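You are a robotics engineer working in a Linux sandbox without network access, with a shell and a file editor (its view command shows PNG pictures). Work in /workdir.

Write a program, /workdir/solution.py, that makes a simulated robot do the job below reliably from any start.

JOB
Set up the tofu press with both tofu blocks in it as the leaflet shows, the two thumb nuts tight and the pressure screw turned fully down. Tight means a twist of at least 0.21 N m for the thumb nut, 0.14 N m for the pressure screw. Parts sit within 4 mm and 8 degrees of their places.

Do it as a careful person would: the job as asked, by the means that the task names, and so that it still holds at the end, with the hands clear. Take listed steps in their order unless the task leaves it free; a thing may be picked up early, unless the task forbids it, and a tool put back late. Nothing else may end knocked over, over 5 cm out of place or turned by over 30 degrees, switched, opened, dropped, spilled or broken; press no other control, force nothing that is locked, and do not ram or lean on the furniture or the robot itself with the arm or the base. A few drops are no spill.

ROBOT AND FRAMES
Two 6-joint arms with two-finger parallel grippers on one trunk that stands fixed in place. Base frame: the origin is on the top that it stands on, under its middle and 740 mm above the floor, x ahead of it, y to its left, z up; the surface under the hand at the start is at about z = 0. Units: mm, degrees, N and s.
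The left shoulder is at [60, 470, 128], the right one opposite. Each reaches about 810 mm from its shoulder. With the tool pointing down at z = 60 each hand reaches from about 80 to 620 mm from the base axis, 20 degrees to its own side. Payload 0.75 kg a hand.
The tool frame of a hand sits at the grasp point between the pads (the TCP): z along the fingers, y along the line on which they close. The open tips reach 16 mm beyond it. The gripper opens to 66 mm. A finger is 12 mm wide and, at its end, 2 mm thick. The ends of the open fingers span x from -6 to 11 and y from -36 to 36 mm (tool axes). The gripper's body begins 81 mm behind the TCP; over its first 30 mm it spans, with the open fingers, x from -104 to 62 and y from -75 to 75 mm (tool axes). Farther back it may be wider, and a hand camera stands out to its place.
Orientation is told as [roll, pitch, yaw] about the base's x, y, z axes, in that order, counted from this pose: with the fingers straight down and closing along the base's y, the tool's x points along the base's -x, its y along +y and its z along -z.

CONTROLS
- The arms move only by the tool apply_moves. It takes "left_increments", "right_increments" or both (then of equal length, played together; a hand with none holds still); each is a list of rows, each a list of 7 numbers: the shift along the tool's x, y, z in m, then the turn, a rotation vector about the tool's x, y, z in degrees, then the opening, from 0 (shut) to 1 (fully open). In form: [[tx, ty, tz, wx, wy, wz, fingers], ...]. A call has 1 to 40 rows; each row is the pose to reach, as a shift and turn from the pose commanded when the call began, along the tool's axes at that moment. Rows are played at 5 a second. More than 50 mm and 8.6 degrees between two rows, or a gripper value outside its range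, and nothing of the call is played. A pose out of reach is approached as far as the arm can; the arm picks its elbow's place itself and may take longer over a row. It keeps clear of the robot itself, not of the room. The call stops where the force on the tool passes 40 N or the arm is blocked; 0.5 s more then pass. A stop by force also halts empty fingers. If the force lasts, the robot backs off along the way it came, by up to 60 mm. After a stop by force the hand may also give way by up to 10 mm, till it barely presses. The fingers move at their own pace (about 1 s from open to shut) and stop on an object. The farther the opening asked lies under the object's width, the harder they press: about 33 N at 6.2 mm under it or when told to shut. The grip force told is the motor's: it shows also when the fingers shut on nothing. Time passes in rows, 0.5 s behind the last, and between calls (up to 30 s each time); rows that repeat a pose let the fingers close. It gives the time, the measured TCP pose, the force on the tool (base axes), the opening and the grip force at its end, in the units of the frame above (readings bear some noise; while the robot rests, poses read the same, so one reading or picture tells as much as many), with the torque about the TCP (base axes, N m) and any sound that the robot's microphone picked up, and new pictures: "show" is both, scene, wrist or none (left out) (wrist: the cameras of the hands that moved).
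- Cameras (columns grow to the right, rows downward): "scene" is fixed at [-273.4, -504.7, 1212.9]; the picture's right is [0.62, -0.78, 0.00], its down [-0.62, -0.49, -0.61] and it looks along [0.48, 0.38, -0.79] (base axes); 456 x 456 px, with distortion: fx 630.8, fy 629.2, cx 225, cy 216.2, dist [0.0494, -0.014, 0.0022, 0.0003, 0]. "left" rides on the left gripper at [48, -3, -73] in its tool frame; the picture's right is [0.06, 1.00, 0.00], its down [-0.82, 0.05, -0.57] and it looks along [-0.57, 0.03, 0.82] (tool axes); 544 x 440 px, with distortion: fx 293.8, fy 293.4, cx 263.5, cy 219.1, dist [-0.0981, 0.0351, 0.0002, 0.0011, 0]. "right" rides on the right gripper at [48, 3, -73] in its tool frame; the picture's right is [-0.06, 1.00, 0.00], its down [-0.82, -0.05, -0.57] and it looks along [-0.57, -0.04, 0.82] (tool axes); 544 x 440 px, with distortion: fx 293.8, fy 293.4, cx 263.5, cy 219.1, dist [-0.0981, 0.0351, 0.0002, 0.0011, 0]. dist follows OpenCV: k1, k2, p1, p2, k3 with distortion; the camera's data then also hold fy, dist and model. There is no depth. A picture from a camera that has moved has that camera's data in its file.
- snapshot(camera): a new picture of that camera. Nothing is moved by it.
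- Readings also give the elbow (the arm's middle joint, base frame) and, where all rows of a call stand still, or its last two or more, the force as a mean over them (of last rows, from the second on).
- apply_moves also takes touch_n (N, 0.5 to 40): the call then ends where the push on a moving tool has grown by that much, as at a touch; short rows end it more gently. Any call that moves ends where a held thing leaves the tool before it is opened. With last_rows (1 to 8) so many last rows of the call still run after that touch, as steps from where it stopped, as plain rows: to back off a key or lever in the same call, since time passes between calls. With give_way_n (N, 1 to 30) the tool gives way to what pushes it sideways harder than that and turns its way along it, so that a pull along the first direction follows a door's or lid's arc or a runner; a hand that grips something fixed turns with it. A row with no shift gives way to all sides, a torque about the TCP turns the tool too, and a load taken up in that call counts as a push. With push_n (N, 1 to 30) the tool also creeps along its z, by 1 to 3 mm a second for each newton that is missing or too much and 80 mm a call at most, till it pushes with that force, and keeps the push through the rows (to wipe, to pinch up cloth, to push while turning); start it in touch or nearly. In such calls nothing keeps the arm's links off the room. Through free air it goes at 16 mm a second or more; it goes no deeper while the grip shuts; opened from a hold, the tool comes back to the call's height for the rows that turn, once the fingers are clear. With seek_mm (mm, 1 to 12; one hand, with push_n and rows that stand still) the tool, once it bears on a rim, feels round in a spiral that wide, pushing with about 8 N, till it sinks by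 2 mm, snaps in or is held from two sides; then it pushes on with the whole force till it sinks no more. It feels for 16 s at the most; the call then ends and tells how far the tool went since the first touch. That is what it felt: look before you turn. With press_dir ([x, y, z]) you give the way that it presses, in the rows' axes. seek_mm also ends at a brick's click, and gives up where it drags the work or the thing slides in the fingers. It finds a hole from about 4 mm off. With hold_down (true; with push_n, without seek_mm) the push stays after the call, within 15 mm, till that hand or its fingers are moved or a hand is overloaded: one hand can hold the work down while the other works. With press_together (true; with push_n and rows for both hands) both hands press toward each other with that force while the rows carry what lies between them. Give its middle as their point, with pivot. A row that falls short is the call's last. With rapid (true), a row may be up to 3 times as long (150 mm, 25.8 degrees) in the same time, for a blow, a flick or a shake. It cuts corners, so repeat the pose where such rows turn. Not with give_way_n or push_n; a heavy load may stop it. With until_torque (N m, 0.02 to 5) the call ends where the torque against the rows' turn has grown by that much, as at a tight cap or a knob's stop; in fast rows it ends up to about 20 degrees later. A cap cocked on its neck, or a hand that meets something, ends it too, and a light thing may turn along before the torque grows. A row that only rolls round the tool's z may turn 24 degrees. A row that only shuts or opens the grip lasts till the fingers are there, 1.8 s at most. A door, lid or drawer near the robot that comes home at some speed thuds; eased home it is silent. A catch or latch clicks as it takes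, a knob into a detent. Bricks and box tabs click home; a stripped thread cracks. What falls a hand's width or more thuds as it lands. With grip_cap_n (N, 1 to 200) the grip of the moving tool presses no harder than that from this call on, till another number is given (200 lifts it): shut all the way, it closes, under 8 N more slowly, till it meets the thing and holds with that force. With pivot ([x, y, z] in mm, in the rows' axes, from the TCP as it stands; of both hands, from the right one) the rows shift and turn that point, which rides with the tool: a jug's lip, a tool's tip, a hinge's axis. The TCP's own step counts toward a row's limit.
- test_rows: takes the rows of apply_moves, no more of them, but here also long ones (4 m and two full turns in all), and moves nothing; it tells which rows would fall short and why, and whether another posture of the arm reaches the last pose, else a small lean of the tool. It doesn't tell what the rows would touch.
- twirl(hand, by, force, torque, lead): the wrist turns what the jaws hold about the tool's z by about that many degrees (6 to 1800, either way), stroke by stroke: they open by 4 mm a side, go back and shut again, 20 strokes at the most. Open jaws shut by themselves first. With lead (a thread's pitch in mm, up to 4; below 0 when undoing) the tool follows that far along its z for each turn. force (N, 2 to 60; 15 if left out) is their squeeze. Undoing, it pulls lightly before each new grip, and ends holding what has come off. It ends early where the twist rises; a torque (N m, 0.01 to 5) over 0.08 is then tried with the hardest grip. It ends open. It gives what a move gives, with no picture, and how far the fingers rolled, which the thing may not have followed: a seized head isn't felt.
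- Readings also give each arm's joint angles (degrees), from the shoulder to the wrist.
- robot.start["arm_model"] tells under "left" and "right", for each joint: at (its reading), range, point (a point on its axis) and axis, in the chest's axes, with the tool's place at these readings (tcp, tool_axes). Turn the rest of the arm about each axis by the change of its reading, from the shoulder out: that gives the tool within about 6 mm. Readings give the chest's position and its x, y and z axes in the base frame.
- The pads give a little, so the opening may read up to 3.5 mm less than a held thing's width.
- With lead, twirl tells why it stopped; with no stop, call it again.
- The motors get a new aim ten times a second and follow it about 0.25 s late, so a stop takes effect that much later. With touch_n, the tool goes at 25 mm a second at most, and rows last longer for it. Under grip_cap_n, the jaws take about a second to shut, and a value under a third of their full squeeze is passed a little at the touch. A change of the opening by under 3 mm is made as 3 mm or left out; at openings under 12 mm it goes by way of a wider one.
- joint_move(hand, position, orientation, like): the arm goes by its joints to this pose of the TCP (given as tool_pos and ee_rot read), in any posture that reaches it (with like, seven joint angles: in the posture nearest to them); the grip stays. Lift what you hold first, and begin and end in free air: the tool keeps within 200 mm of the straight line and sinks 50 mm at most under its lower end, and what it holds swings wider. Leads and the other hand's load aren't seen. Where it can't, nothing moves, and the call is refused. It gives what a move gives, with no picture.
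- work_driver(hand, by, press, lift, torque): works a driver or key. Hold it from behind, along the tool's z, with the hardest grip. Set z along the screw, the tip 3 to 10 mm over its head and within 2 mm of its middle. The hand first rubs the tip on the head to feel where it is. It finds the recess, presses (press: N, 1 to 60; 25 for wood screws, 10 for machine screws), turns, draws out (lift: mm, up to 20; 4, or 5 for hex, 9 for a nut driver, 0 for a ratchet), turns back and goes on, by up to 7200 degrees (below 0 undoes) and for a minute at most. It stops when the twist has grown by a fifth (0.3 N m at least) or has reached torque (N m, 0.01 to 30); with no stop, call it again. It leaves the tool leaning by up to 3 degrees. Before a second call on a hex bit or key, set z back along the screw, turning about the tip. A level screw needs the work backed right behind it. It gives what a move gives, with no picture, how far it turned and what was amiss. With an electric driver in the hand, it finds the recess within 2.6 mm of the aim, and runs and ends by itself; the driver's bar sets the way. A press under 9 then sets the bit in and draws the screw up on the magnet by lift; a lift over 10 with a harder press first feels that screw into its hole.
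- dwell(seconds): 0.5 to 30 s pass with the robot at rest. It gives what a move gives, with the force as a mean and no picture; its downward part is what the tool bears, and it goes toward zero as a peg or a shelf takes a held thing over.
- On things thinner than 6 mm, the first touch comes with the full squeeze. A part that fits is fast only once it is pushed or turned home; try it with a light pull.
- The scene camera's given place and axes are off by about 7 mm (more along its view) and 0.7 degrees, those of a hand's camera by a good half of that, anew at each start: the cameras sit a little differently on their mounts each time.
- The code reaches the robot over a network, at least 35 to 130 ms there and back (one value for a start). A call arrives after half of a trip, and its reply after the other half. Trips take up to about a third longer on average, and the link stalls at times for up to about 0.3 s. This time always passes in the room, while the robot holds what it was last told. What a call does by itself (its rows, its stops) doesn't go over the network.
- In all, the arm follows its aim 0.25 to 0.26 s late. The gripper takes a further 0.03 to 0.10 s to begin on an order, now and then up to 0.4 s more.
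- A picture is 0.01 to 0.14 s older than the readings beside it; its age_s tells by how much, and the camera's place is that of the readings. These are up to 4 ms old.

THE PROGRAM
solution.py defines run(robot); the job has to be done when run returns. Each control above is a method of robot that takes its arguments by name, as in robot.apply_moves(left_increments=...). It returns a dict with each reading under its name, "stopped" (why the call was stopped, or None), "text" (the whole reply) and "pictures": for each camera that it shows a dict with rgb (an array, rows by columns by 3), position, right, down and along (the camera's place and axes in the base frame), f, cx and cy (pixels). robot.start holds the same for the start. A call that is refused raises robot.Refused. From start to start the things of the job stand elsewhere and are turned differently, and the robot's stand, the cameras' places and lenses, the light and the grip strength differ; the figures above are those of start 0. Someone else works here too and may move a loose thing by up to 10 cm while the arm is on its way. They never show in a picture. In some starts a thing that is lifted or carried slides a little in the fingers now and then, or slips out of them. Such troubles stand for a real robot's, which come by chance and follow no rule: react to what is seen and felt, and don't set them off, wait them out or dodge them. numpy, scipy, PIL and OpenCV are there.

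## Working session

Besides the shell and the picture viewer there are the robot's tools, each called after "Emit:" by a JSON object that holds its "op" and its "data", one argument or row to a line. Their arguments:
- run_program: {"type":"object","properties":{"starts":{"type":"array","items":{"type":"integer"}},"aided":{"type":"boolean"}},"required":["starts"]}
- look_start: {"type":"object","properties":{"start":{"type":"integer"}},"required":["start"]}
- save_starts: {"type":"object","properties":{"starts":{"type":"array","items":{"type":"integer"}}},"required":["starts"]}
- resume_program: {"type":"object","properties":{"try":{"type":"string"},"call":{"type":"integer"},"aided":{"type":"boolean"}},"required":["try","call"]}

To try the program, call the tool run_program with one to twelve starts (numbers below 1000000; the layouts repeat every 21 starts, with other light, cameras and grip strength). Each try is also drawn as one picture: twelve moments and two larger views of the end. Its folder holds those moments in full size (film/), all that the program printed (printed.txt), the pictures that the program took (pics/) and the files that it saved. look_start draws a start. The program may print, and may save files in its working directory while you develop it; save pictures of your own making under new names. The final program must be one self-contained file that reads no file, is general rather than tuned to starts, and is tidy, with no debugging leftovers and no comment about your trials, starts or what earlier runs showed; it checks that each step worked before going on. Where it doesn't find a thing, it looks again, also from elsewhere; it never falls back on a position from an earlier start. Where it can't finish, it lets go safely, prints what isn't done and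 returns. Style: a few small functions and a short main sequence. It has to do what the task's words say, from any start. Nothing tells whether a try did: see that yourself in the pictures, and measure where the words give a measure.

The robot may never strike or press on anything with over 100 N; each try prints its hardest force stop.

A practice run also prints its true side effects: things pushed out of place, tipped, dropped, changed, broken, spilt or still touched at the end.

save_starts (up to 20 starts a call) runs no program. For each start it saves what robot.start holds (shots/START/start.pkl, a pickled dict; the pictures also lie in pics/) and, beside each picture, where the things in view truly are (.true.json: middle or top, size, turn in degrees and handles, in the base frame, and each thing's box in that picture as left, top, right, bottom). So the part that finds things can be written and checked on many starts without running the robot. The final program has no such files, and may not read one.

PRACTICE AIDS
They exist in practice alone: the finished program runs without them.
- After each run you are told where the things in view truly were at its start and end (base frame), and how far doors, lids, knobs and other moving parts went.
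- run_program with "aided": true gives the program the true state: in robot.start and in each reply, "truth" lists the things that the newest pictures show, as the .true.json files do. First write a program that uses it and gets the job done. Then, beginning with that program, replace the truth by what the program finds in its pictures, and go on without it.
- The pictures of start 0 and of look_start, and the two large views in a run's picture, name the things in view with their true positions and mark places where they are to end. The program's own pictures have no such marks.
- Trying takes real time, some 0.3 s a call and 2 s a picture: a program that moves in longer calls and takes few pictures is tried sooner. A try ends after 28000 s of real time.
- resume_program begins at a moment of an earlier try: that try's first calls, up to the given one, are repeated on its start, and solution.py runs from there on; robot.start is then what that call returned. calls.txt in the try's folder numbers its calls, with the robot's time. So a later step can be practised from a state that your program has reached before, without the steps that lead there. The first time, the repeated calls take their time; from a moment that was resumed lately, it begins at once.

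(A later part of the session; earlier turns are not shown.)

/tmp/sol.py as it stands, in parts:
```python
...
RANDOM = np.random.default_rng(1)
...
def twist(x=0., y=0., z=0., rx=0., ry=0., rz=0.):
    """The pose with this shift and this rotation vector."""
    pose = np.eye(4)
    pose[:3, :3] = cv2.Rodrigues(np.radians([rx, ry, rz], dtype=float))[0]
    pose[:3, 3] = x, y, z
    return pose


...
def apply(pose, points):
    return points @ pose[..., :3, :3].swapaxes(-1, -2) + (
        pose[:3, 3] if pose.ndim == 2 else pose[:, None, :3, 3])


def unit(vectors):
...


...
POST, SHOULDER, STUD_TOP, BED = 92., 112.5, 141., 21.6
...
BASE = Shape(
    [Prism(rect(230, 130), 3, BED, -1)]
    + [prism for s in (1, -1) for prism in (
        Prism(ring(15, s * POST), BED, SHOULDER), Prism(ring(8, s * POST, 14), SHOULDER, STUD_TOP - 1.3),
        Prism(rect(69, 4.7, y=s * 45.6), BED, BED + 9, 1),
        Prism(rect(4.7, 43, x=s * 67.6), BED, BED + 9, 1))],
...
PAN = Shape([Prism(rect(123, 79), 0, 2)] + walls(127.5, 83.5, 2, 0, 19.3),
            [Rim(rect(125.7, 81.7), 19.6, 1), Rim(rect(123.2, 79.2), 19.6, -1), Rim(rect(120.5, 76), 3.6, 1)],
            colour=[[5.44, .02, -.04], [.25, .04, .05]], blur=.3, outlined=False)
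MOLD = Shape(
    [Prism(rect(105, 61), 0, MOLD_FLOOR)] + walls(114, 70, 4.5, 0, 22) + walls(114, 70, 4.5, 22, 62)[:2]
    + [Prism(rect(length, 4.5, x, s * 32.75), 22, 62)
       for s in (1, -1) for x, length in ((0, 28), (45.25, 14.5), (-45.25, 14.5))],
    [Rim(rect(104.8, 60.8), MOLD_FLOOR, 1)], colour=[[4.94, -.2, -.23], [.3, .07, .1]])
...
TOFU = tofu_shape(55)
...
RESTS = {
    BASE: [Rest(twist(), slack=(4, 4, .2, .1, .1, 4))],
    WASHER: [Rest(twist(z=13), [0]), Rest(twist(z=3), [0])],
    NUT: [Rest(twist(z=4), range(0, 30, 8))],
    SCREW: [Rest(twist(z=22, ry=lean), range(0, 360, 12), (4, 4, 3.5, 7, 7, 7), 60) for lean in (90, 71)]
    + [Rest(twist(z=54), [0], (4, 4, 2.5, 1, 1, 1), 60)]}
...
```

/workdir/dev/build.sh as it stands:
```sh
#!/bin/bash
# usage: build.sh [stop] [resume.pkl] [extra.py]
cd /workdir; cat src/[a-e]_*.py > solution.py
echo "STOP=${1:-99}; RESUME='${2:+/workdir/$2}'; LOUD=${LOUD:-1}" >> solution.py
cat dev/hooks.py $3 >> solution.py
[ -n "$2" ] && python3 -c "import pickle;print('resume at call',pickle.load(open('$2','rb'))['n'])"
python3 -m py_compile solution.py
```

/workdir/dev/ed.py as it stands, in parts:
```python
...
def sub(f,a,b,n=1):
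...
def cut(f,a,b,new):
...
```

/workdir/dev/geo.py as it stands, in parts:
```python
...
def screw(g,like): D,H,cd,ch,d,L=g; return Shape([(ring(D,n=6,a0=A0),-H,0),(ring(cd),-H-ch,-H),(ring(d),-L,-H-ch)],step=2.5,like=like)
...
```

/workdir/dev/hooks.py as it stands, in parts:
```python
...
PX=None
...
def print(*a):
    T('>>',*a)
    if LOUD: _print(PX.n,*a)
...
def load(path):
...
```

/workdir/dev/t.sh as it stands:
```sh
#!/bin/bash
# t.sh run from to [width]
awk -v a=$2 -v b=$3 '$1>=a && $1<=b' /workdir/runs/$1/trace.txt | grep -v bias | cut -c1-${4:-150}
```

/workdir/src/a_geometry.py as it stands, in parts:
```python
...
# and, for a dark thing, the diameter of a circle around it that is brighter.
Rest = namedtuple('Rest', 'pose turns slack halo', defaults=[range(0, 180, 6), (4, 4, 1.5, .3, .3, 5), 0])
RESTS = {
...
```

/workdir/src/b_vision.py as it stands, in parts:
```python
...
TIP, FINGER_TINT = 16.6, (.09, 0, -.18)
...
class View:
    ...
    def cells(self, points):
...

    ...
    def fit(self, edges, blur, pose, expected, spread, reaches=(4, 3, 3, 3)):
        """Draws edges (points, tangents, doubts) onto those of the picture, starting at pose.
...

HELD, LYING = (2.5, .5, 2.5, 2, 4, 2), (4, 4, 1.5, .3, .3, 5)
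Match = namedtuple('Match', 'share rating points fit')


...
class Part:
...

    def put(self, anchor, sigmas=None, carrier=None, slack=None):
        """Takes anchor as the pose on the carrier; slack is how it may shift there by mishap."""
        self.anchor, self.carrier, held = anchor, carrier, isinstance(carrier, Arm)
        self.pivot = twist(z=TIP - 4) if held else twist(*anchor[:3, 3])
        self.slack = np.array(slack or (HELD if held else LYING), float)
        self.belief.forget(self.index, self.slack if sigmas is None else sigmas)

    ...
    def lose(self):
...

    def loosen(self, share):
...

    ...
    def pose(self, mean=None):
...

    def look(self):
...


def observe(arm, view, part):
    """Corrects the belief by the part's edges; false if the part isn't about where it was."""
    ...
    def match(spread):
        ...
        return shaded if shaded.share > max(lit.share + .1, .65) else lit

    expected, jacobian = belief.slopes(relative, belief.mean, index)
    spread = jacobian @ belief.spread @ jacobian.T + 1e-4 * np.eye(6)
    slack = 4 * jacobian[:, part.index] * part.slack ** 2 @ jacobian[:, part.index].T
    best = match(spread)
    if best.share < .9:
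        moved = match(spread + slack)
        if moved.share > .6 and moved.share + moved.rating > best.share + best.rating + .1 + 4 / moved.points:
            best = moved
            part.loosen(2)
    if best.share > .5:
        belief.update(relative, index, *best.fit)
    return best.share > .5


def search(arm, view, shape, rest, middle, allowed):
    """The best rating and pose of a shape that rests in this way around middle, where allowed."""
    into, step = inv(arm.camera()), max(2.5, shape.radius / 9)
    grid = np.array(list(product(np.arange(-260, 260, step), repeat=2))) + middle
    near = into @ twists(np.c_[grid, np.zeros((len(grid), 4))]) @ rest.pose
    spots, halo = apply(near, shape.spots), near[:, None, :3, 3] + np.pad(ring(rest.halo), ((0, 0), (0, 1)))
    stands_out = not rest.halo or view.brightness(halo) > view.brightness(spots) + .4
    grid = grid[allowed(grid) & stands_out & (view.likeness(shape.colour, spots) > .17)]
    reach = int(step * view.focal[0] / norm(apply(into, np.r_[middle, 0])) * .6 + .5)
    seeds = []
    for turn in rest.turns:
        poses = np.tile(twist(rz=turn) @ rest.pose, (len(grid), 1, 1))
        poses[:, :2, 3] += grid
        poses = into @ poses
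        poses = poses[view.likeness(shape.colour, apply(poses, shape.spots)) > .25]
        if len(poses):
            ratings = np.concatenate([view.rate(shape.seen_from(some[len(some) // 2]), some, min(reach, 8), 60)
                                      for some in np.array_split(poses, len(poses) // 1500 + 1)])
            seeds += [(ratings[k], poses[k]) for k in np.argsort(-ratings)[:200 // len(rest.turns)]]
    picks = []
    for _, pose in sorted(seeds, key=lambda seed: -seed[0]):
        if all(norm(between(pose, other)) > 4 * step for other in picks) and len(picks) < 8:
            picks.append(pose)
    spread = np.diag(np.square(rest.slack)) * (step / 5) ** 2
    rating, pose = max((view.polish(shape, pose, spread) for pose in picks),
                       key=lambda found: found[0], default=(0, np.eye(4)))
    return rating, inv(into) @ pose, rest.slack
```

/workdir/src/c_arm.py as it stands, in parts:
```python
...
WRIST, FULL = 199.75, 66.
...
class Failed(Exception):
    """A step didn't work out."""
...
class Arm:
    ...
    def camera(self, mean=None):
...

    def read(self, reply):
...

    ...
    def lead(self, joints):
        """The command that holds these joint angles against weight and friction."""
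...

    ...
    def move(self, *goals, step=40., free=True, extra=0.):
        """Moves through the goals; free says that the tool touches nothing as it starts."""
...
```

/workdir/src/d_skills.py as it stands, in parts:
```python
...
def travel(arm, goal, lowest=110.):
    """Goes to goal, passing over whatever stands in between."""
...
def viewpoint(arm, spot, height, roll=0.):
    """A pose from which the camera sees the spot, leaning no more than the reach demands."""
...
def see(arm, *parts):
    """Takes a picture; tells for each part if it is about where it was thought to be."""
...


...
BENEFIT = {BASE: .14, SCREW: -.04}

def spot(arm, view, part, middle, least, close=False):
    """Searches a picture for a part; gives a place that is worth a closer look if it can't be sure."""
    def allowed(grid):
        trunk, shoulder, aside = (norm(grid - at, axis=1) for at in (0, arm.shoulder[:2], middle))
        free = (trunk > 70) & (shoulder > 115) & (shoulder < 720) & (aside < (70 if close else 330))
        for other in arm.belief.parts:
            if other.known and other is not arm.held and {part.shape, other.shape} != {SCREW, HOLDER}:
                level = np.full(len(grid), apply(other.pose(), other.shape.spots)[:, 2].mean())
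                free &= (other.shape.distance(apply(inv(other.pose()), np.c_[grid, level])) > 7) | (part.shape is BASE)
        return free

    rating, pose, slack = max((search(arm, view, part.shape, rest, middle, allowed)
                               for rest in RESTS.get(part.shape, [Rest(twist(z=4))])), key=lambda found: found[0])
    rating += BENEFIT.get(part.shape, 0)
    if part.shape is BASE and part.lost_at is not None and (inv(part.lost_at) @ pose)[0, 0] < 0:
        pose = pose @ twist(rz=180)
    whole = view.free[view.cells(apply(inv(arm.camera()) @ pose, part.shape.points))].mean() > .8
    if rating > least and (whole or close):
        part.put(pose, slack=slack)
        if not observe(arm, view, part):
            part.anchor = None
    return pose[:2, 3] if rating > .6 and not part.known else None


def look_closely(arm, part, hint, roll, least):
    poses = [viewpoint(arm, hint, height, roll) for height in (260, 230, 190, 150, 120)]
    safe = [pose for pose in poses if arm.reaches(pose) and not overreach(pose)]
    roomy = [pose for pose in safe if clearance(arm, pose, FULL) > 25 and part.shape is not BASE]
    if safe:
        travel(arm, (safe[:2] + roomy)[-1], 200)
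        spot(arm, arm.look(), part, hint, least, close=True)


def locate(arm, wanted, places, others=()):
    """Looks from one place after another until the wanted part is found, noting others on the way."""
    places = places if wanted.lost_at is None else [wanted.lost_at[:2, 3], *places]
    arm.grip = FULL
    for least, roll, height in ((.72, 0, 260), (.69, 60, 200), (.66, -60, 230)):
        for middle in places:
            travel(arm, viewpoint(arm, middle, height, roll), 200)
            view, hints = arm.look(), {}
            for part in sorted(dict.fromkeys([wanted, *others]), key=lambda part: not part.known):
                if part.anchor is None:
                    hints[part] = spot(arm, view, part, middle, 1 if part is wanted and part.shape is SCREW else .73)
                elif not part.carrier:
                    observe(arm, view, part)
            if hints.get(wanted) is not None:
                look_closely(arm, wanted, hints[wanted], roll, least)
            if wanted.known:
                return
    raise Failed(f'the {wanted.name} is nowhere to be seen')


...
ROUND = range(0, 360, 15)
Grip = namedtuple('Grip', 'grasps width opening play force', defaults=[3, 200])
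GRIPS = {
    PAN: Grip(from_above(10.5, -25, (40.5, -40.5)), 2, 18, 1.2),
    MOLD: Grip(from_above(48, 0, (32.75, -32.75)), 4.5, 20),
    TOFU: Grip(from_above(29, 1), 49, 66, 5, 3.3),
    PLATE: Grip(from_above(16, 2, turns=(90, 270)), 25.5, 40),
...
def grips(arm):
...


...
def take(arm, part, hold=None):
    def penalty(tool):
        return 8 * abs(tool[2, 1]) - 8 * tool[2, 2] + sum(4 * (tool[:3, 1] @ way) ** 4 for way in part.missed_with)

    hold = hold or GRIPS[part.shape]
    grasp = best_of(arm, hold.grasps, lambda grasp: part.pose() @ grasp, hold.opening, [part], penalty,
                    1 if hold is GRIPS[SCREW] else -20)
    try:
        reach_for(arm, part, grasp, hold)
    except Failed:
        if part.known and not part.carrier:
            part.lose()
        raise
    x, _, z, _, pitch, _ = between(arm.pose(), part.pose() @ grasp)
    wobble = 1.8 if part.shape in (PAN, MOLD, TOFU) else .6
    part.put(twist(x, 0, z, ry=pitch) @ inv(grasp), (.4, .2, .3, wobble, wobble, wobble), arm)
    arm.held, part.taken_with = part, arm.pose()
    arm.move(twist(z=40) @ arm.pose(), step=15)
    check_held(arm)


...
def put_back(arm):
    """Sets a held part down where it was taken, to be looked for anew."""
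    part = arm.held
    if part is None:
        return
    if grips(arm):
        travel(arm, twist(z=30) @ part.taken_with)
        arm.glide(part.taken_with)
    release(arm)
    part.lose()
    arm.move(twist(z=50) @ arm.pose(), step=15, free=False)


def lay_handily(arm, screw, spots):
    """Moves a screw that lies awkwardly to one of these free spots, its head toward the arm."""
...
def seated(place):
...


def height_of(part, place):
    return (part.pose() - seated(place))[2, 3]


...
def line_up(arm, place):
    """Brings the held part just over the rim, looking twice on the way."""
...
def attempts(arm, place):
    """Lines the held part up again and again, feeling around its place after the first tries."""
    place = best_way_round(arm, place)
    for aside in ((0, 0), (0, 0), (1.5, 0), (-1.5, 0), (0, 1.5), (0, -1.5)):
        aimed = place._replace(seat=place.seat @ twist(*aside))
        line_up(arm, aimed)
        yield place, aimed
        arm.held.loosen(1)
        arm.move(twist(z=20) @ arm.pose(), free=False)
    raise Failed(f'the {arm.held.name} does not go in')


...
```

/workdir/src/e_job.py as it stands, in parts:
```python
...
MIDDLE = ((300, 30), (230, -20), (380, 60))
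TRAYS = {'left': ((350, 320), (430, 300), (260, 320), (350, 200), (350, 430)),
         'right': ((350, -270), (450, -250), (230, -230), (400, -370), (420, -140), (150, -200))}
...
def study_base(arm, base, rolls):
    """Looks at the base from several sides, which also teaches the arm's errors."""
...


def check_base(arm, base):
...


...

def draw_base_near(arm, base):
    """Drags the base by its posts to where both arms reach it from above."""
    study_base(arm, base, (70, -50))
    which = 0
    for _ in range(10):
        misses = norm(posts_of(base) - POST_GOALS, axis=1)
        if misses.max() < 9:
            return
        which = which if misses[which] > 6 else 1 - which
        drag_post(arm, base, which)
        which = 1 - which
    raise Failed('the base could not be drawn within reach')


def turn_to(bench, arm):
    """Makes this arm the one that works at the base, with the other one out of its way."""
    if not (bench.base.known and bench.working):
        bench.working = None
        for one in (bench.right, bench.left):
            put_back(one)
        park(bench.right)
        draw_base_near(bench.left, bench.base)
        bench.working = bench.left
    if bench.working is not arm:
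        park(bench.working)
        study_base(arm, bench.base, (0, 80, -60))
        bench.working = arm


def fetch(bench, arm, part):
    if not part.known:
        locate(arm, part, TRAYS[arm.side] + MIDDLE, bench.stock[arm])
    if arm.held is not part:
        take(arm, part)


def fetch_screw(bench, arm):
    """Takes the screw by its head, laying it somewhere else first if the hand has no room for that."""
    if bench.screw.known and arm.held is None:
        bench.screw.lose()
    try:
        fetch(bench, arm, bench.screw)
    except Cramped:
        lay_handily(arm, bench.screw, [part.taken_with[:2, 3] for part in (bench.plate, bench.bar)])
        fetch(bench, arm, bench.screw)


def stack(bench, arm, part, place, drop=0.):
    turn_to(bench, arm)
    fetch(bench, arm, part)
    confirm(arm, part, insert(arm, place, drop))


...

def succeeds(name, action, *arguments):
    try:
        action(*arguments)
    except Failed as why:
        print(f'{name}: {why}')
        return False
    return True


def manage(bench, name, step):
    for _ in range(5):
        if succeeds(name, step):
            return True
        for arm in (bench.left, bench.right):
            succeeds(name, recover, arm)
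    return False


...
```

```bash
cd /workdir; cat > dev/moved.py <<'E'
import pickle,sys,glob,re,numpy as np
def parse(tokens):
    ms=[]
    for t in tokens:
        if t[0]=='r': ms.append([0,float(t[1:]),0])
        else: a,b=t[1:].split('/'); ms[-1][0]=float(a); ms[-1][2]=int(b)
    def take():
        lit=ms.pop(0); sh=ms.pop(0) if lit[0]<.7495 or (lit[0]==.75 and len(ms)%2==1 and len(ms)>2) and ms else lit
        return (sh if sh[0]>max(lit[0]+.1,.65) else lit),lit,sh
    n=take(); m=take() if ms else None
    return n,m
rows=[]
for d in sorted(sum((glob.glob('/workdir/runs/%s_*'%r) for r in sys.argv[1:]),[])):
    for l in open(d+'/trace.txt'):
        m=re.match(r'(\d+) +obs (.*) (True|False) (.*) shift \[(.*)\] at',l)
        if not m: continue
        try: n,mv=parse(m[4].split())
        except IndexError: continue
        if mv and mv[0][0]>.6 and sum(mv[0][:2])>sum(n[0][:2])+.1+4/mv[0][2]:
            try: o=pickle.load(open(d+'/l%04d.pkl'%int(m[1]),'rb')); held=any(a==m[2] and c for a,b,c in o['parts'])
            except: held='?'
            rows.append((m[2],str(held),d[-12:].replace('_start',':').strip('/'),m[1],'n',n[1],n[2] if n[2] is not n[1] else '','m',mv[0],np.array(m[5].split(),float).round().astype(int)))
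for r in sorted(rows,key=lambda r:r[:2]): print(*r)
E
python3 dev/moved.py 046 048 | sed 's/, / /g' | cut -c1-150
```

```text
base False 046:102 3 n [0.8 0.77 455]  m [0.9 0.78 463] [ 6 -1  0  0  0 -1]
base False 046:103 708 n [0 0.48 0] [0 0.45 0] m [0.84 0.48 34] [ 3 -1  0  0  0  0]
base False 048:106 103 n [0 0.42 0] [0 0.43 0] m [0.83 0.5 47] [21  0  0  0  0  0]
base False 048:119 209 n [0.76 0.69 459]  m [0.93 0.77 452] [6 6 0 0 0 1]
cross bar False 046:100 303 n [0.87 0.69 130]  m [0.96 0.76 128] [0 0 0 0 1 0]
cross bar False 046:100 831 n [0.77 0.71 100]  m [0.93 0.78 96] [0 0 0 0 0 0]
cross bar False 046:102 573 n [0 0.45 0] [0 0.44 0] m [0.97 0.71 132] [0 3 0 0 0 0]
cross bar False 046:102 599 n [0 0.43 0] [0 0.46 0] m [0.97 0.76 125] [ 0 -2  0  0  0  1]
cross bar False 046:103 469 n [0.75 0.63 83]  m [0.93 0.67 83] [0 0 0 0 0 0]
cross bar False 046:103 494 n [0.75 0.62 74]  m [0.98 0.64 73] [0 0 0 0 0 0]
cross bar False 046:111 536 n [0.76 0.7 126]  m [0.9 0.7 126] [0 2 0 0 0 1]
cross bar False 046:111 548 n [0.53 0.6 119] [0.62 0.71 122] m [0.9 0.69 125] [ 0 -2  0  0  0 -1]
cross bar False 046:46 385 n [0.73 0.66 145] [0.83 0.69 145] m [0.83 0.69 144] [0 0 0 0 0 0]
cross bar False 046:46 430 n [0.75 0.63 102]  m [0.96 0.7 101] [0 0 0 0 0 0]
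cross bar False 046:46 810 n [0.75 0.68 90]  m [0.88 0.72 88] [0 0 0 0 0 0]
cross bar False 046:95 319 n [0.7 0.69 165] [0.77 0.71 165] m [0.81 0.72 165] [0 0 0 0 0 0]
cross bar False 046:95 498 n [0.75 0.61 106]  m [0.92 0.71 106] [0 0 0 0 0 0]
cross bar False 046:99 449 n [0.75 0.64 95]  m [0.96 0.68 95] [0 0 0 0 0 0]
cross bar False 046:99 461 n [0.75 0.64 79]  m [1.0 0.64 79] [0 0 0 0 0 0]
cross bar False 048:107 415 n [0.75 0.72 112]  m [0.94 0.71 112] [0 0 0 0 0 0]
cross bar False 048:108 366 n [0.75 0.71 178]  m [0.84 0.75 179] [-1  0  0  0  0  0]
cross bar False 048:110 425 n [0.75 0.65 107]  m [0.97 0.69 105] [0 0 0 0 0 0]
cross bar False 048:110 438 n [0.77 0.65 97]  m [0.95 0.69 97] [0 0 0 0 0 0]
cross bar False 048:112 591 n [0 0.46 0] [0 0.45 0] m [0.91 0.74 136] [0 2 0 0 0 0]
cross bar False 048:114 526 n [0.78 0.62 78]  m [0.94 0.65 78] [0 0 0 0 0 0]
cross bar False 048:116 443 n [0.76 0.6 70]  m [0.87 0.65 71] [0 0 0 0 0 0]
cross bar False 048:116 517 n [0.75 0.65 131]  m [0.87 0.73 131] [0 0 0 0 0 0]
cross bar False 048:116 658 n [0.71 0.73 135] [0.65 0.74 135] m [0.96 0.75 134] [0 2 0 0 0 1]
cross bar False 048:118 538 n [0.75 0.54 82]  m [0.96 0.63 82] [0 0 0 0 0 0]
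cross bar False 048:118 757 n [0.75 0.57 62]  m [0.95 0.63 62] [0 0 0 0 0 0]
cross bar True 046:46 283 n [0 0.47 0] [0.25 0.55 136] m [0.94 0.74 136] [ 0  0 -4  0  1  0]
cross bar True 048:107 269 n [0.39 0.64 138] [0.41 0.66 138] m [0.96 0.78 138] [ 0  0 -2  0  1  0]
cross bar True 048:114 311 n [0.38 0.62 138] [0.38 0.65 139] m [0.98 0.78 140] [ 0  0 -3  0  1  0]
cross bar True 048:116 300 n [0.38 0.59 138] [0.42 0.66 138] m [1.0 0.72 139] [ 0  0 -2  0  1  0]
drip pan False 046:101 88 n [0.72 0.71 258] [0.77 0.8 259] m [0.83 0.8 261] [ 0  1  2  0 -1  1]
drip pan False 046:102 103 n [0.79 0.82 147]  m [0.94 0.82 144] [ 0  0  1 -1  0  0]
drip pan False 046:103 107 n [0.75 0.63 155]  m [0.88 0.77 134] [-1 -1  2 -2  3  0]
drip pan False 046:96 74 n [0.82 0.81 215]  m [0.92 0.84 196] [0 0 0 0 0 0]
drip pan False 046:96 100 n [0.77 0.65 122]  m [0.91 0.65 117] [ 2 -1  0 -6 -4  0]
drip pan False 048:108 101 n [0 0.11 0] [0 0.27 0] m [0.8 0.78 161] [-43  10   1   0   0   0]
drip pan False 048:108 111 n [0.74 0.64 218] [0.84 0.79 218] m [0.92 0.79 218] [0 0 0 0 0 0]
drip pan False 048:110 87 n [0.48 0.78 152] [0.86 0.74 152] m [0.92 0.82 147] [-1 -1 -1 -1  0  1]
drip pan False 048:112 91 n [0.61 0.77 138] [0.79 0.72 138] m [0.88 0.82 140] [-1  0 -1 -1 -1  0]
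drip pan False 048:113 80 n [0 0.22 0] [0 0.34 0] m [0.78 0.71 157] [-44   4   2   0   0  -1]
drip pan False 048:114 83 n [0.77 0.81 144]  m [0.91 0.81 141] [ 0  0  1 -1  0  0]
drip pan True 046:102 90 n [0.81 0.81 148]  m [0.94 0.81 148] [-1  0 -1  0  0  0]
drip pan True 046:103 93 n [0.67 0.69 139] [0.77 0.74 138] m [0.89 0.68 138] [-1 -1 -2 -2  2  1]
drip pan True 046:95 77 n [0.61 0.8 142] [0.79 0.73 141] m [0.89 0.82 142] [ 0 -1 -1 -2  1  1]
drip pan True 046:96 87 n [0.64 0.66 125] [0.66 0.71 123] m [0.9 0.66 122] [ 0  0  0 -2  0  0]
drip pan True 046:99 64 n [0.76 0.64 161]  m [0.93 0.75 159] [-1  0  0 -3  1  0]
drip pan True 046:99 67 n [0.72 0.78 140] [0.83 0.75 158] m [0.95 0.77 159] [ 0  0 -1  2  0  0]
drip pan True 048:106 85 n [0.74 0.63 116] [0.73 0.68 116] m [0.88 0.74 138] [ 1  0  0  0 -4  0]
drip pan True 048:106 95 n [0.73 0.58 114] [0.81 0.7 113] m [0.87 0.6 110] [ 0 -1  3 -6 -1 -1]
drip pan True 048:108 123 n [0.56 0.59 140] [0.69 0.74 140] m [0.89 0.74 142] [0 1 0 1 0 0]
drip pan True 048:114 70 n [0.76 0.82 144]  m [0.9 0.81 143] [-1 -1 -1 -1  0  1]
drip pan True 048:117 65 n [0.77 0.78 144]  m [0.92 0.79 119] [-1  0 -2  0  2  0]
mold False 046:100 148 n [0.89 0.67 107]  m [0.96 0.79 107] [0 0 0 0 0 0]
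mold False 046:100 216 n [0.44 0.61 327] [0.46 0.6 329] m [0.91 0.73 327] [ 2 -1  0  0  0  0]
mold False 046:101 144 n [0.85 0.61 125]  m [0.86 0.74 124] [0 0 0 0 0 0]
mold False 046:103 146 n [0.58 0.65 205] [0.68 0.73 205] m [0.89 0.71 213] [-1  0 -1  1  0  0]
mold False 046:103 238 n [0.54 0.62 326] [0.57 0.64 326] m [0.89 0.77 326] [-2  1  0  0  0 -1]
mold False 046:111 121 n [0.79 0.6 122]  m [0.82 0.71 122] [0 0 0 0 0 0]
mold False 046:42 142 n [0.86 0.62 114]  m [0.9 0.73 113] [0 0 0 0 0 0]
mold False 046:95 194 n [0.85 0.72 169]  m [0.93 0.78 168] [0 0 0 0 0 0]
mold False 046:95 213 n [0.6 0.58 336] [0.63 0.57 341] m [0.87 0.76 322] [0 4 0 0 0 0]
mold False 046:96 141 n [0.62 0.76 230] [0.71 0.75 229] m [0.83 0.74 183] [0 0 0 0 0 0]
mold False 046:96 265 n [0.75 0.7 197] [0.75 0.78 197] m [0.81 0.8 197] [0 0 0 0 0 0]
mold False 048:106 156 n [0.79 0.74 223]  m [0.93 0.74 223] [ 0  1 -1  0 -1  0]
mold False 048:107 181 n [0.6 0.53 116] [0.69 0.61 116] m [0.77 0.6 118] [2 0 0 0 0 0]
mold False 048:107 251 n [0.79 0.81 282]  m [0.92 0.82 282] [ 0 -1  0  0  0  0]
mold False 048:116 116 n [0.59 0.74 286] [0.66 0.72 283] m [0.85 0.73 282] [0 1 4 0 3 0]
mold False 048:117 193 n [0.74 0.56 92] [0.83 0.63 92] m [0.83 0.63 90] [2 0 0 0 0 0]
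mold False 048:119 244 n [0.8 0.72 192]  m [0.85 0.8 192] [0 0 0 0 0 0]
mold True 046:111 84 n [0.48 0.56 217] [0.57 0.64 218] m [0.76 0.71 215] [ 0  0 -7  0 -1  0]
mold True 046:42 106 n [0.54 0.49 178] [0.66 0.59 178] m [0.79 0.66 191] [ 0  0 -6  0 -1  0]
mold True 046:96 123 n [0.66 0.77 232] [0.74 0.72 232] m [0.8 0.77 241] [ 1  0  0  0 -1  0]
pressing plate False 048:110 272 n [0.68 0.77 98] [0.68 0.77 98] m [0.83 0.77 98] [0 0 0 0 0 0]
pressing plate True 046:111 222 n [0.43 0.59 98] [0.5 0.65 98] m [0.92 0.71 99] [ 0  0 -1  1  0  4]
pressure screw False 046:101 858 n [0.68 0.86 48] [0.8 0.8 48] m [0.94 0.86 48] [ 1  2  1  0  0 -4]
pressure screw False 046:102 822 n [0.79 0.86 48]  m [0.96 0.88 48] [ 2 -1  2  0  0  3]
pressure screw False 046:111 497 n [0.6 0.59 66] [0.61 0.58 64] m [0.8 0.71 48] [-5  2  5  4 -8  2]
pressure screw False 046:42 695 n [0.68 0.74 79] [0.69 0.73 79] m [0.95 0.8 68] [-4  0 -2 -2  9 -2]
pressure screw False 046:46 305 n [0 0.46 0] [0 0.39 0] m [0.88 0.59 14] [  2   1  -3 -57 -29  -2]
pressure screw False 046:46 370 n [0.64 0.59 53] [0.68 0.59 55] m [0.79 0.77 78] [ 10  17   1 -11  63  -6]
pressure screw False 046:46 372 n [0.44 0.54 70] [0.58 0.58 69] m [0.7 0.63 75] [ -6  -6  -3 -10 -12   8]
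pressure screw False 046:95 525 n [0.73 0.87 48] [0.73 0.81 48] m [0.92 0.87 48] [-1  1  7  0  1  0]
pressure screw False 046:96 365 n [0.59 0.69 67] [0.7 0.69 68] m [0.84 0.83 68] [-5 -6  1  6 -9 10]
pressure screw False 046:96 403 n [0.77 0.83 65]  m [0.98 0.86 60] [-6 -2  7  1 -2 -2]
pressure screw False 048:108 420 n [0.58 0.64 34] [0.55 0.72 34] m [0.94 0.79 36] [-2  0  3  1  3  4]
pressure screw False 048:108 734 n [0.41 0.8 78] [0.44 0.83 80] m [0.96 0.83 80] [-1  2  3  0  0  7]
pressure screw False 048:110 238 n [0.66 0.85 78] [0.67 0.75 79] m [0.9 0.82 80] [-5  1  0 -2  0  7]
pressure screw False 048:113 741 n [0.83 0.76 53]  m [0.91 0.85 59] [0 0 0 0 0 0]
pressure screw False 048:115 722 n [0.63 0.8 72] [0.7 0.71 72] m [0.92 0.83 70] [-7  1 -2  0  1  2]
pressure screw False 048:116 325 n [0.7 0.78 42] [0.76 0.76 44] m [0.88 0.82 42] [1 2 0 0 0 0]
pressure screw False 048:116 543 n [0.74 0.86 48] [0.75 0.81 48] m [0.92 0.88 48] [0 0 6 0 0 0]
pressure screw False 048:117 341 n [0.71 0.75 52] [0.78 0.75 51] m [0.88 0.8 54] [-1 -2  1  6 -5  4]
pressure screw False 048:118 865 n [0.76 0.81 48]  m [0.94 0.82 48] [1 2 1 0 0 3]
pressure screw False 048:119 259 n [0.64 0.66 62] [0.64 0.68 62] m [0.96 0.79 67] [ -4   1   0   1 -13  -8]
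pressure screw True 046:101 737 n [0.34 0.52 48] [0.33 0.53 47] m [0.83 0.74 62] [ 7  0 -4  0 -2  0]
pressure screw True 046:103 714 n [0.75 0.79 66]  m [0.92 0.84 70] [ 0  0 -1  0  1  0]
pressure screw True 046:99 678 n [0.83 0.69 68]  m [0.95 0.89 71] [-1  0  0  0  0  0]
pressure screw True 048:112 734 n [0.78 0.76 70]  m [0.91 0.81 70] [ 1  0 -1  0  1  0]
screw holder False 046:96 545 n [0.46 0.54 113] [0 0.47 0] m [0.99 0.9 104] [-10  -2   2   0   0   2]
screw holder False 048:115 747 n [0 0.28 0] [0 0.28 0] m [0.99 0.84 81] [37  1  0  0  0 -3]
thumb nut False 046:111 285 n [0 0.46 0] [0 0.5 0] m [0.65 0.51 11] [-4 -1 -1  0  0 24]
thumb nut False 046:111 351 n [0 0.18 0] [0 0.18 0] m [0.9 0.52 10] [-25   8   1   0   0   9]
thumb nut False 046:111 353 n [0.7 0.78 60] [0.79 0.81 60] m [0.89 0.8 58] [-1  0  2  0  0  9]
thumb nut False 046:111 492 n [0 0.38 0] [0 0.35 0] m [0.86 0.73 60] [ 24 -12  -1   0   0  21]
thumb nut False 046:42 428 n [0.75 0.71 60] [0.81 0.78 60] m [0.87 0.8 60] [ 1  0  1  1  0 -5]
thumb nut False 046:96 545 n [0 0.38 0] [0 0.38 0] m [0.95 0.91 60] [-3 -8  0  0  0  2]
thumb nut False 046:99 219 n [0 0.46 0] [0 0.52 0] m [1.0 0.51 10] [0 1 0 0 0 4]
thumb nut True 046:102 550 n [0.84 0.7 44]  m [0.98 0.8 47] [0 0 1 0 0 0]
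thumb nut True 046:111 521 n [0.86 0.55 42]  m [1.0 0.75 46] [ 0  0  0  0  0 -8]
thumb nut True 046:42 558 n [0.88 0.63 45]  m [0.99 0.77 48] [ 0  0  0  0  0 -2]
thumb nut True 046:95 388 n [0.78 0.67 42]  m [0.97 0.78 43] [0 0 0 0 0 5]
thumb nut True 046:99 375 n [0.75 0.67 42]  m [0.96 0.79 45] [ 0 -1  0  0  0 -6]
thumb nut True 046:99 531 n [0.82 0.65 42]  m [0.96 0.78 46] [0 0 0 0 0 0]
thumb nut True 048:107 538 n [0.78 0.55 42]  m [0.94 0.75 45] [ 0  0  0  0  1 -8]
thumb nut True 048:110 402 n [0.79 0.68 42]  m [0.95 0.76 45] [ 0  1  0  1  0 -7]
thumb nut True 048:110 559 n [0.71 0.64 43] [0.78 0.75 43] m [0.95 0.78 46] [ 0  0  1  1  0 -7]
thumb nut True 048:113 425 n [0.79 0.62 42]  m [1.0 0.79 44] [ 0  0  0  1  0 -7]
thumb nut True 048:113 430 n [0.79 0.62 43]  m [0.93 0.78 44] [ 0  0  0  0  0 -2]
thumb nut True 048:113 571 n [0.79 0.63 43]  m [0.96 0.75 44] [0 0 1 0 0 8]
thumb nut True 048:115 424 n [0.85 0.64 46]  m [1.0 0.81 48] [ 0  0  0  0  0 -1]
thumb nut True 048:119 394 n [0 0.32 0] [0 0.44 0] m [0.81 0.61 47] [  4   0  -6   1 -12  -5]
tofu block False 046:101 170 n [0.74 0.67 41] [0.74 0.75 41] m [0.94 0.72 44] [-6  2 -1  2  9 -3]
tofu block False 046:101 227 n [0 0.46 0] [0.69 0.62 25] m [0.82 0.75 52] [-14   0  -1   2  15   4]
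tofu block False 046:111 193 n [0.79 0.7 48]  m [0.88 0.8 59] [ 2  1  1  1 -9  0]
tofu block False 046:95 208 n [0.65 0.56 29] [0.74 0.65 29] m [0.91 0.63 25] [-1  1  1  1  1 -1]
tofu block False 048:106 158 n [0.76 0.79 66]  m [0.97 0.8 66] [ 0 -2 -2 -1 -1  0]
tofu block False 048:114 126 n [0 0.16 0] [0 0.24 0] m [0.69 0.74 56] [-53  22   1   0   0  12]
tofu block False 048:117 168 n [0.79 0.71 47]  m [0.93 0.77 43] [-4  1 -1  2  6 -2]
tofu block True 046:102 203 n [0.54 0.73 52] [0.72 0.81 53] m [0.98 0.76 53] [ 0  0 -4  0 -1  0]
tofu block True 046:111 118 n [0 0.47 0] [0.57 0.58 52] m [0.97 0.76 52] [ 0  0 -7  0  1  0]
tofu block True 046:46 180 n [0.66 0.73 52] [0.67 0.82 53] m [0.96 0.74 53] [ 0  0 -3  0  0  0]
tofu block True 046:96 164 n [0.65 0.86 52] [0.73 0.79 52] m [0.94 0.88 52] [ 0  0 -2  0  1  0]
tofu block True 048:108 236 n [0.57 0.48 51] [0.58 0.65 52] m [0.82 0.56 53] [ 0  0 -5  0  0  0]
tofu block True 048:110 147 n [0.55 0.71 53] [0.69 0.82 53] m [1.0 0.74 53] [ 0  0 -5  0  0  0]
tofu block True 048:110 196 n [0.41 0.5 51] [0.51 0.58 51] m [0.95 0.72 53] [ 0  0 -9  0  0  1]
tofu block True 048:114 194 n [0.44 0.67 51] [0.44 0.59 51] m [0.96 0.88 53] [-1  0 -7  0  0  0]
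tofu block True 048:117 193 n [0.78 0.6 52]  m [0.91 0.65 53] [ 0  0 -1  1 -1  0]
tofu block True 048:118 227 n [0.79 0.6 51]  m [0.97 0.67 53] [ 0  0 -3  1 -1  0]
tofu block True 048:119 178 n [0.54 0.51 51] [0.58 0.63 51] m [0.81 0.58 52] [ 0  0 -6  1  1  0]
washer False 048:107 361 n [0.5 0.62 30] [0.53 0.72 30] m [0.9 0.74 30] [0 0 1 0 6 0]
washer False 048:110 382 n [0.48 0.69 31] [0.52 0.73 31] m [0.94 0.74 18] [-2  0  2  1  6  0]
washer False 048:116 354 n [0 0.33 0] [0.65 0.54 22] m [0.88 0.58 31] [-1  0  0  0 -1  0]
washer True 046:103 340 n [0.78 0.59 38]  m [0.97 0.75 39] [-1  0  1  0  0  0]
washer True 046:42 381 n [0.77 0.6 38]  m [0.95 0.79 38] [0 0 1 0 1 0]
washer True 046:99 317 n [0.77 0.65 38]  m [0.98 0.77 39] [ 0  0  0 -1  0  0]
washer True 048:108 397 n [0 0.39 0] [0 0.42 0] m [0.82 0.66 37] [ 2  0  2  1 -2  0]
```

```bash
cd /workdir; cp -r src dev/src_v4; cat dev/ed.py; dev/t.sh 048_start114 194 204 170; dev/t.sh 048_start114 415 421 170; dev/t.sh 048_start116 104 110 170
```

```text
A='/workdir/src/a_geometry.py';B='/workdir/src/b_vision.py';C='/workdir/src/c_arm.py';D='/workdir/src/d_skills.py';J='/workdir/src/e_job.py';H='/workdir/dev/hooks.py'
def sub(f,a,b,n=1):
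    s=open(f).read(); assert s.count(a)>=1,(f,a); open(f,'w').write(s.replace(a,b) if n==0 else s.replace(a,b,n))
def cut(f,a,b,new):
    s=open(f).read(); i=s.index(a); j=s.index(b,i) if b else len(s); open(f,'w').write(s[:i]+new+s[j:])
194    obs tofu block True r0.67 s0.44/51 r0.59 s0.44/51 r0.88 s0.96/53 shift [-1.  -0.  -6.9  0.3  0.1 -0. ] at [381.2 293.7  37.8]
195 test every row is in reach
196 apply l [312.6 113.1 147.8] F [ 2.1 -2.4  1.4] M -0.01 op 25.9 0.1  stopped in row 14 (left hand): the held thing left the tool; the commanded pose is now the measure
196 >> second tofu block: the left arm was stopped: stopped in row 14 (left hand): the held thing left the tool; the commanded pose is now the measured one
197 apply l [311.6 115.9 197.6] F [ 0.   0.6 -2.7] M -0.07 op 0.0 22.4 
198 apply l [310.8 115.3 200.8] F [-0.9 -0.8 -3.4] M 0.06 op 59.5 0.1 
199 apply l [310.9 115.2 201.1] F [-0.5 -0.1 -2.2] M 0.05 op 59.5 0.1 
200 apply l [309.5 117.5 251.5] F [-3.5  5.8 -3.6] M -0.04 op 59.5 0.0 
201 apply r [ 258.1 -425.5  261.4] F [ 0.2 -0.2  0.2] M 0.01 op 65.9 0.1 
202 apply l [288.2 151.5 261. ] F [ 1.8 -4.1  2.2] M -0.05 op 65.9 0.2 
203    search TOFU 0.9 [345.5 186.    4.8]
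203    obs tofu block True r0.90 s0.93/66 shift [ 0.4 -0.2 -0.4 -0.   0.1 -1.1] at [345.9 186.1   4.4]
204 test every row is in reach
415 apply r [ 479.8 -258.5   27.2] F [1.4 0.3 4.9] M -0.01 op 27.8 28.9 {'grip_cap_n': 200}
416 apply r [ 479.8 -258.5   27.2] F [1.4 1.3 5.7] M -0.03 op 27.8 28.9 
417 apply r [ 478.6 -259.2   63.3] F [1.1 0.5 0.2] M 0.01 op 0.0 20.2  stopped in row 6 (right hand): the held thing left the tool; the commanded pose is now the measured
417 >> first nut: the right arm was stopped: stopped in row 6 (right hand): the held thing left the tool; the commanded pose is now the measured one
418 apply l [258.1 426.2 262. ] F [-0.5 -0.4  1.1] M 0.0 op 65.9 0.2 
419 apply r [ 476.9 -260.2  102.5] F [-1.   0.7 -3.8] M -0.02 op 0.0 21.1 
420 apply r [ 476.8 -260.6  103.5] F [-1.3  0.2 -4. ] M -0.03 op 38.1 0.0 
421 apply r [ 477.  -260.5  103.9] F [-1.4 -0.4 -2.9] M -0.02 op 38.1 0.1 
104    obs mold True r0.76 s0.85/164 r0.70 s0.83/170 shift [-1.5 -0.2  0.1 -0.2  1.2 -0.1] at [369.5 304.   43.5]
105 test every row is in reach
106 apply l [297.4 193.2 119.4] F [ 0.4 -0.2  0.6] M -0.03 op 0.0 25.6  stopped in row 10 (left hand): the held thing left the tool; the commanded pose is now the measure
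106 >> mold: the left arm was stopped: stopped in row 10 (left hand): the held thing left the tool; the commanded pose is now the measured one
107 apply l [296.5 195.  169.5] F [-0.9  0.6 -3.4] M -0.01 op 0.0 25.5 
108 apply l [297.2 195.3 170.2] F [ 0.4 -1.4 -2.8] M -0.08 op 16.0 0.0 
109 apply l [297.3 195.2 170.4] F [ 1.4 -1.2 -1.5] M -0.06 op 16.0 0.1 
110 apply l [295.9 197.2 221. ] F [-1.   0.1 -3.6] M 0.02 op 16.0 0.0 
```

```bash
cd /workdir; cat > dev/p1.py <<'E'
exec(open('dev/ed.py').read())
sub(B,"""        if moved.share > .6 and moved.share + moved.rating > best.share + best.rating + .1 + 4 / moved.points:
""","""        clear = moved.share > .6 and moved.rating > .54 and moved.points > 20
        if clear and moved.share + moved.rating > best.share + best.rating + .1 + 4 / moved.points:
""")
sub(D,"""Grip = namedtuple('Grip', 'grasps width opening play force', defaults=[3, 200])""",
"""# Wobble is how far a part may turn as the fingers shut; slack, how it may slide in them later.
Grip = namedtuple('Grip', 'grasps width opening play force wobble slack',
                  defaults=[3, 200, .6, (2.5, .5, 2.5, 2, 4, 2)])""")
sub(D,"2, 18, 1.2),","2, 18, 1.2, wobble=.9, slack=(2.5, .3, 2.5, .5, 1, .5)),")
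sub(D,"4.5, 20),","4.5, 20, wobble=1.8),")
sub(D,"49, 66, 5, 3.3),","49, 66, 5, 3.3, wobble=1.8),")
sub(D,"""    wobble = 1.8 if part.shape in (PAN, MOLD, TOFU) else .6
    part.put(twist(x, 0, z, ry=pitch) @ inv(grasp), (.4, .2, .3, wobble, wobble, wobble), arm)
""","""    part.put(twist(x, 0, z, ry=pitch) @ inv(grasp), (.4, .2, .3, *[hold.wobble] * 3), arm, hold.slack)
""")
sub(B,"""HELD, LYING = (2.5, .5, 2.5, 2, 4, 2), (4, 4, 1.5, .3, .3, 5)
""","")
sub(A,"""Rest = namedtuple('Rest', 'pose turns slack halo', defaults=[range(0, 180, 6), (4, 4, 1.5, .3, .3, 5), 0])""",
"""LYING = (4, 4, 1.5, .3, .3, 5)
Rest = namedtuple('Rest', 'pose turns slack halo', defaults=[range(0, 180, 6), LYING, 0])""") if 'Rest = named' in open(A).read() else None
sub(B,"""    def put(self, anchor, sigmas=None, carrier=None, slack=None):""","""    def put(self, anchor, sigmas=None, carrier=None, slack=LYING):""")
sub(B,"""        self.anchor, self.carrier, held = anchor, carrier, isinstance(carrier, Arm)
        self.pivot = twist(z=TIP - 4) if held else twist(*anchor[:3, 3])
        self.slack = np.array(slack or (HELD if held else LYING), float)
""","""        self.anchor, self.carrier, self.slack = anchor, carrier, np.array(slack, float)
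        self.pivot = twist(z=TIP - 4) if isinstance(carrier, Arm) else twist(*anchor[:3, 3])
""")
sub(D,"""    if grips(arm):
        travel(arm, twist(z=30) @ part.taken_with)""","""    if grips(arm) or arm.opening > arm.hold.width:
        travel(arm, twist(z=30) @ part.taken_with)""")
sub(D,"""    for aside in ((0, 0), (0, 0), (1.5, 0), (-1.5, 0), (0, 1.5), (0, -1.5)):
        aimed = place._replace(seat=place.seat @ twist(*aside))
        line_up(arm, aimed)
        yield place, aimed
        arm.held.loosen(1)
        arm.move(twist(z=20) @ arm.pose(), free=False)
    raise Failed(f'the {arm.held.name} does not go in')
""","""    for aside in (0, 0, 1.5, 1.5):
        aimed = place._replace(seat=place.seat @ twist(*aside * unit(RANDOM.normal(size=2))))
        line_up(arm, aimed)
        yield place, aimed
        arm.held.loosen(1)
        arm.move(twist(z=20) @ arm.pose(), free=False)
    name = arm.held.name
    put_back(arm)
    raise Failed(f'the {name} does not go in')
""")
E
python3 dev/p1.py; grep -n "LYING\|Rest = " src/*.py | head; grep -n "^# -----" src/*.py
```

```text
src/a_geometry.py:211:LYING = (4, 4, 1.5, .3, .3, 5)
src/a_geometry.py:212:Rest = namedtuple('Rest', 'pose turns slack halo', defaults=[range(0, 180, 6), LYING, 0])
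src/b_vision.py:210:    def put(self, anchor, sigmas=None, carrier=None, slack=LYING):
src/a_geometry.py:20:# ---------------------------------------------------------------- geometry
src/a_geometry.py:163:# ---------------------------------------------------------------- the parts
src/b_vision.py:2:# ---------------------------------------------------------------- pictures
src/b_vision.py:160:# ---------------------------------------------------------------- what is known
src/c_arm.py:2:# ---------------------------------------------------------------- the arms
src/d_skills.py:2:# ---------------------------------------------------------------- getting about and looking
src/d_skills.py:126:# ---------------------------------------------------------------- taking and placing
src/d_skills.py:387:# ---------------------------------------------------------------- threads
src/e_job.py:2:# ---------------------------------------------------------------- the job
```

```bash
cd /workdir; cat > dev/p2.py <<'E'
exec(open('dev/ed.py').read())
sub(D,"""def height_of(part, place):""",'''def seek_on_press(arm, part, place):
    """Looks for a lost part on the press itself: on the bed, on its seat or on the rim over that."""
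    def allowed(grid):
        twins = [other.pose()[:2, 3] for other in arm.belief.parts if other.known and other.shape is part.shape]
        return np.all([norm(grid - middle, axis=1) < 120] + [norm(grid - at, axis=1) > 15 for at in twins], 0)

    middle, seat = place.marks[0].pose()[:2, 3], seated(place)[2, 3]
    rests = [Rest(twist(z=z), slack=(4, 4, 3, 3, 3, 5)) for z in (BED, seat, seat + place.entry)]
    for roll in (0, 80, -60):
        travel(arm, viewpoint(arm, middle, 230, roll), 200)
        if believe(arm, view := arm.look(), part, best_find(arm, view, part, rests, middle, allowed), .66):
            return
    raise Failed(f'the {part.name} is nowhere to be seen')


def height_of(part, place):''')
cut(D,"def spot(arm","    def allowed(grid):\n        trunk",'''def best_find(arm, view, part, rests, middle, allowed):
    return max((search(arm, view, part.shape, rest, middle, allowed) for rest in rests), key=lambda find: find.rating)


def believe(arm, view, part, find, least):
    """Takes a find for the part if it is rated well enough and its edges fit."""
    if find.rating + BENEFIT.get(part.shape, 0) > least:
        part.put(find.pose, slack=find.slack)
        if not observe(arm, view, part):
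            part.anchor = None
    return part.known


def spot(arm, view, part, middle, least, close=False):
    """Searches a picture for a part; gives a place that is worth a closer look if it can't be sure."""
''')
cut(D,"    rating, pose, slack = max((search","def look_closely",'''    find = best_find(arm, view, part, RESTS.get(part.shape, [Rest(twist(z=4))]), middle, allowed)
    if part.shape is BASE and part.lost_at is not None and (inv(part.lost_at) @ find.pose)[0, 0] < 0:
        find = find._replace(pose=find.pose @ twist(rz=180))
    whole = view.free[view.cells(apply(inv(arm.camera()) @ find.pose, part.shape.points))].mean() > .8
    if (whole or close) and believe(arm, view, part, find, least):
        return None
    return find.pose[:2, 3] if find.rating + BENEFIT.get(part.shape, 0) > .6 else None


''')
sub(B,"    return rating, inv(into) @ pose, rest.slack","    return Find(rating, inv(into) @ pose, rest.slack)")
sub(B,"Match = namedtuple('Match', 'share rating points fit')","Match = namedtuple('Match', 'share rating points fit')\nFind = namedtuple('Find', 'rating pose slack')")
sub(D,'''until the wanted part is found, noting others on the way."""''','''till the wanted part is found, noting others on the way."""''')
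cut(J,"def fetch(bench","def stack(",'''def fetch(bench, arm, part, place):
    if not part.known:
        try:
            locate(arm, part, TRAYS[arm.side] + MIDDLE, bench.stock[arm])
        except Failed:
            seek_on_press(arm, part, place)
    if arm.held is not part:
        take(arm, part)


def fetch_screw(bench, arm, place):
    """Takes the screw by its head, laying it somewhere else first if the hand has no room for that."""
    if bench.screw.known and arm.held is None:
        bench.screw.lose()
    try:
        fetch(bench, arm, bench.screw, place)
    except Cramped:
        lay_handily(arm, bench.screw, [part.taken_with[:2, 3] for part in (bench.plate, bench.bar)])
        fetch(bench, arm, bench.screw, place)


''')
sub(J,"    fetch(bench, arm, part)\n","    fetch(bench, arm, part, place)\n",0)
sub(J,"            fetch_screw(bench, arm)\n","            fetch_screw(bench, arm, place)\n")
sub(J,'''def draw_base_near(arm, base):
    """Drags the base by its posts to where both arms reach it from above."""
    study_base(arm, base, (70, -50))
''','''def draw_base_near(arm, base, tolerance):
    """Drags the base by its posts to where both arms reach it from above."""
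''')
sub(J,"if misses.max() < 9:","if misses.max() < tolerance:")
sub(J,"""        draw_base_near(bench.left, bench.base)
""","""        study_base(bench.left, bench.base, (70, -50))
        if bench.bar.carrier is not bench.base:
            draw_base_near(bench.left, bench.base, 35 if bench.pan.carrier is bench.base else 9)
""")
sub(J,'''def succeeds(name''','''def review(bench):
    """Takes a fresh look at the press as far as it stands."""
    arm, base = bench.working, bench.base
    if arm and arm.held is None and base.known:
        arm.grip = FULL
        travel(arm, viewpoint(arm, base.pose()[:2, 3], 230), 200)
        base.loosen(1)
        check_base(arm, base)
        see(arm, bench.mold, bench.bar)


def succeeds(name''')
sub(J,"""            succeeds(name, recover, arm)
""","""            succeeds(name, recover, arm)
        succeeds(name, review, bench)
""")
E
python3 dev/p2.py; grep -n "fetch(" src/e_job.py; sed -n 60,125p src/d_skills.py
```

```text
104:def fetch(bench, arm, part, place):
119:        fetch(bench, arm, bench.screw, place)
122:        fetch(bench, arm, bench.screw, place)
127:    fetch(bench, arm, part, place)
136:            fetch(bench, arm, part, place)
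    """Takes a picture; tells for each part if it is about where it was thought to be."""
    view = arm.look()
    return [part.known and observe(arm, view, part) for part in parts]


# Nothing else looks like the base, while many a dark patch looks like the screw.
BENEFIT = {BASE: .14, SCREW: -.04}


def best_find(arm, view, part, rests, middle, allowed):
    return max((search(arm, view, part.shape, rest, middle, allowed) for rest in rests), key=lambda find: find.rating)


def believe(arm, view, part, find, least):
    """Takes a find for the part if it is rated well enough and its edges fit."""
    if find.rating + BENEFIT.get(part.shape, 0) > least:
        part.put(find.pose, slack=find.slack)
        if not observe(arm, view, part):
            part.anchor = None
    return part.known


def spot(arm, view, part, middle, least, close=False):
    """Searches a picture for a part; gives a place that is worth a closer look if it can't be sure."""
    def allowed(grid):
        trunk, shoulder, aside = (norm(grid - at, axis=1) for at in (0, arm.shoulder[:2], middle))
        free = (trunk > 70) & (shoulder > 115) & (shoulder < 720) & (aside < (70 if close else 330))
        for other in arm.belief.parts:
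            if other.known and other is not arm.held and {part.shape, other.shape} != {SCREW, HOLDER}:
                level = np.full(len(grid), apply(other.pose(), other.shape.spots)[:, 2].mean())
                free &= (other.shape.distance(apply(inv(other.pose()), np.c_[grid, level])) > 7) | (part.shape is BASE)
        return free

    find = best_find(arm, view, part, RESTS.get(part.shape, [Rest(twist(z=4))]), middle, allowed)
    if part.shape is BASE and part.lost_at is not None and (inv(part.lost_at) @ find.pose)[0, 0] < 0:
        find = find._replace(pose=find.pose @ twist(rz=180))
    whole = view.free[view.cells(apply(inv(arm.camera()) @ find.pose, part.shape.points))].mean() > .8
    if (whole or close) and believe(arm, view, part, find, least):
        return None
    return find.pose[:2, 3] if find.rating + BENEFIT.get(part.shape, 0) > .6 else None


def look_closely(arm, part, hint, roll, least):
    poses = [viewpoint(arm, hint, height, roll) for height in (260, 230, 190, 150, 120)]
    safe = [pose for pose in poses if arm.reaches(pose) and not overreach(pose)]
    roomy = [pose for pose in safe if clearance(arm, pose, FULL) > 25 and part.shape is not BASE]
    if safe:
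        travel(arm, (safe[:2] + roomy)[-1], 200)
        spot(arm, arm.look(), part, hint, least, close=True)


def locate(arm, wanted, places, others=()):
    """Looks from one place after another till the wanted part is found, noting others on the way."""
    places = places if wanted.lost_at is None else [wanted.lost_at[:2, 3], *places]
    arm.grip = FULL
    for least, roll, height in ((.72, 0, 260), (.69, 60, 200), (.66, -60, 230)):
        for middle in places:
            travel(arm, viewpoint(arm, middle, height, roll), 200)
            view, hints = arm.look(), {}
            for part in sorted(dict.fromkeys([wanted, *others]), key=lambda part: not part.known):
                if part.anchor is None:
                    hints[part] = spot(arm, view, part, middle, 1 if part is wanted and part.shape is SCREW else .73)
                elif not part.carrier:
                    observe(arm, view, part)
            if hints.get(wanted) is not None:
                look_closely(arm, wanted, hints[wanted], roll, least)
```

```bash
cd /workdir; cat > dev/x1.py <<'E'
_load=load
def load(path):
    st=PX.start; b,k=_load(path); PX.n=116
    for a in (b.left,b.right):
        a.read(st); a.command=a.lead(a.joints); a.grip=FULL
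    b.pan.put(twist(260,-16,70)); b.pan.lose(); b.base.loosen(1); review(b)
    return b,k
E
LOUD=1 dev/build.sh 3 runs/048_start106/ck1.pkl dev/x1.py; sed -n 114,119p runs/048_start106/calls.txt
```

```text
resume at call 48
114 168.6 s apply_moves
115 170.6 s apply_moves
116 171.6 s apply_moves
117 176.6 s apply_moves
118 176.7 s snapshot
119 182.0 s apply_moves
```

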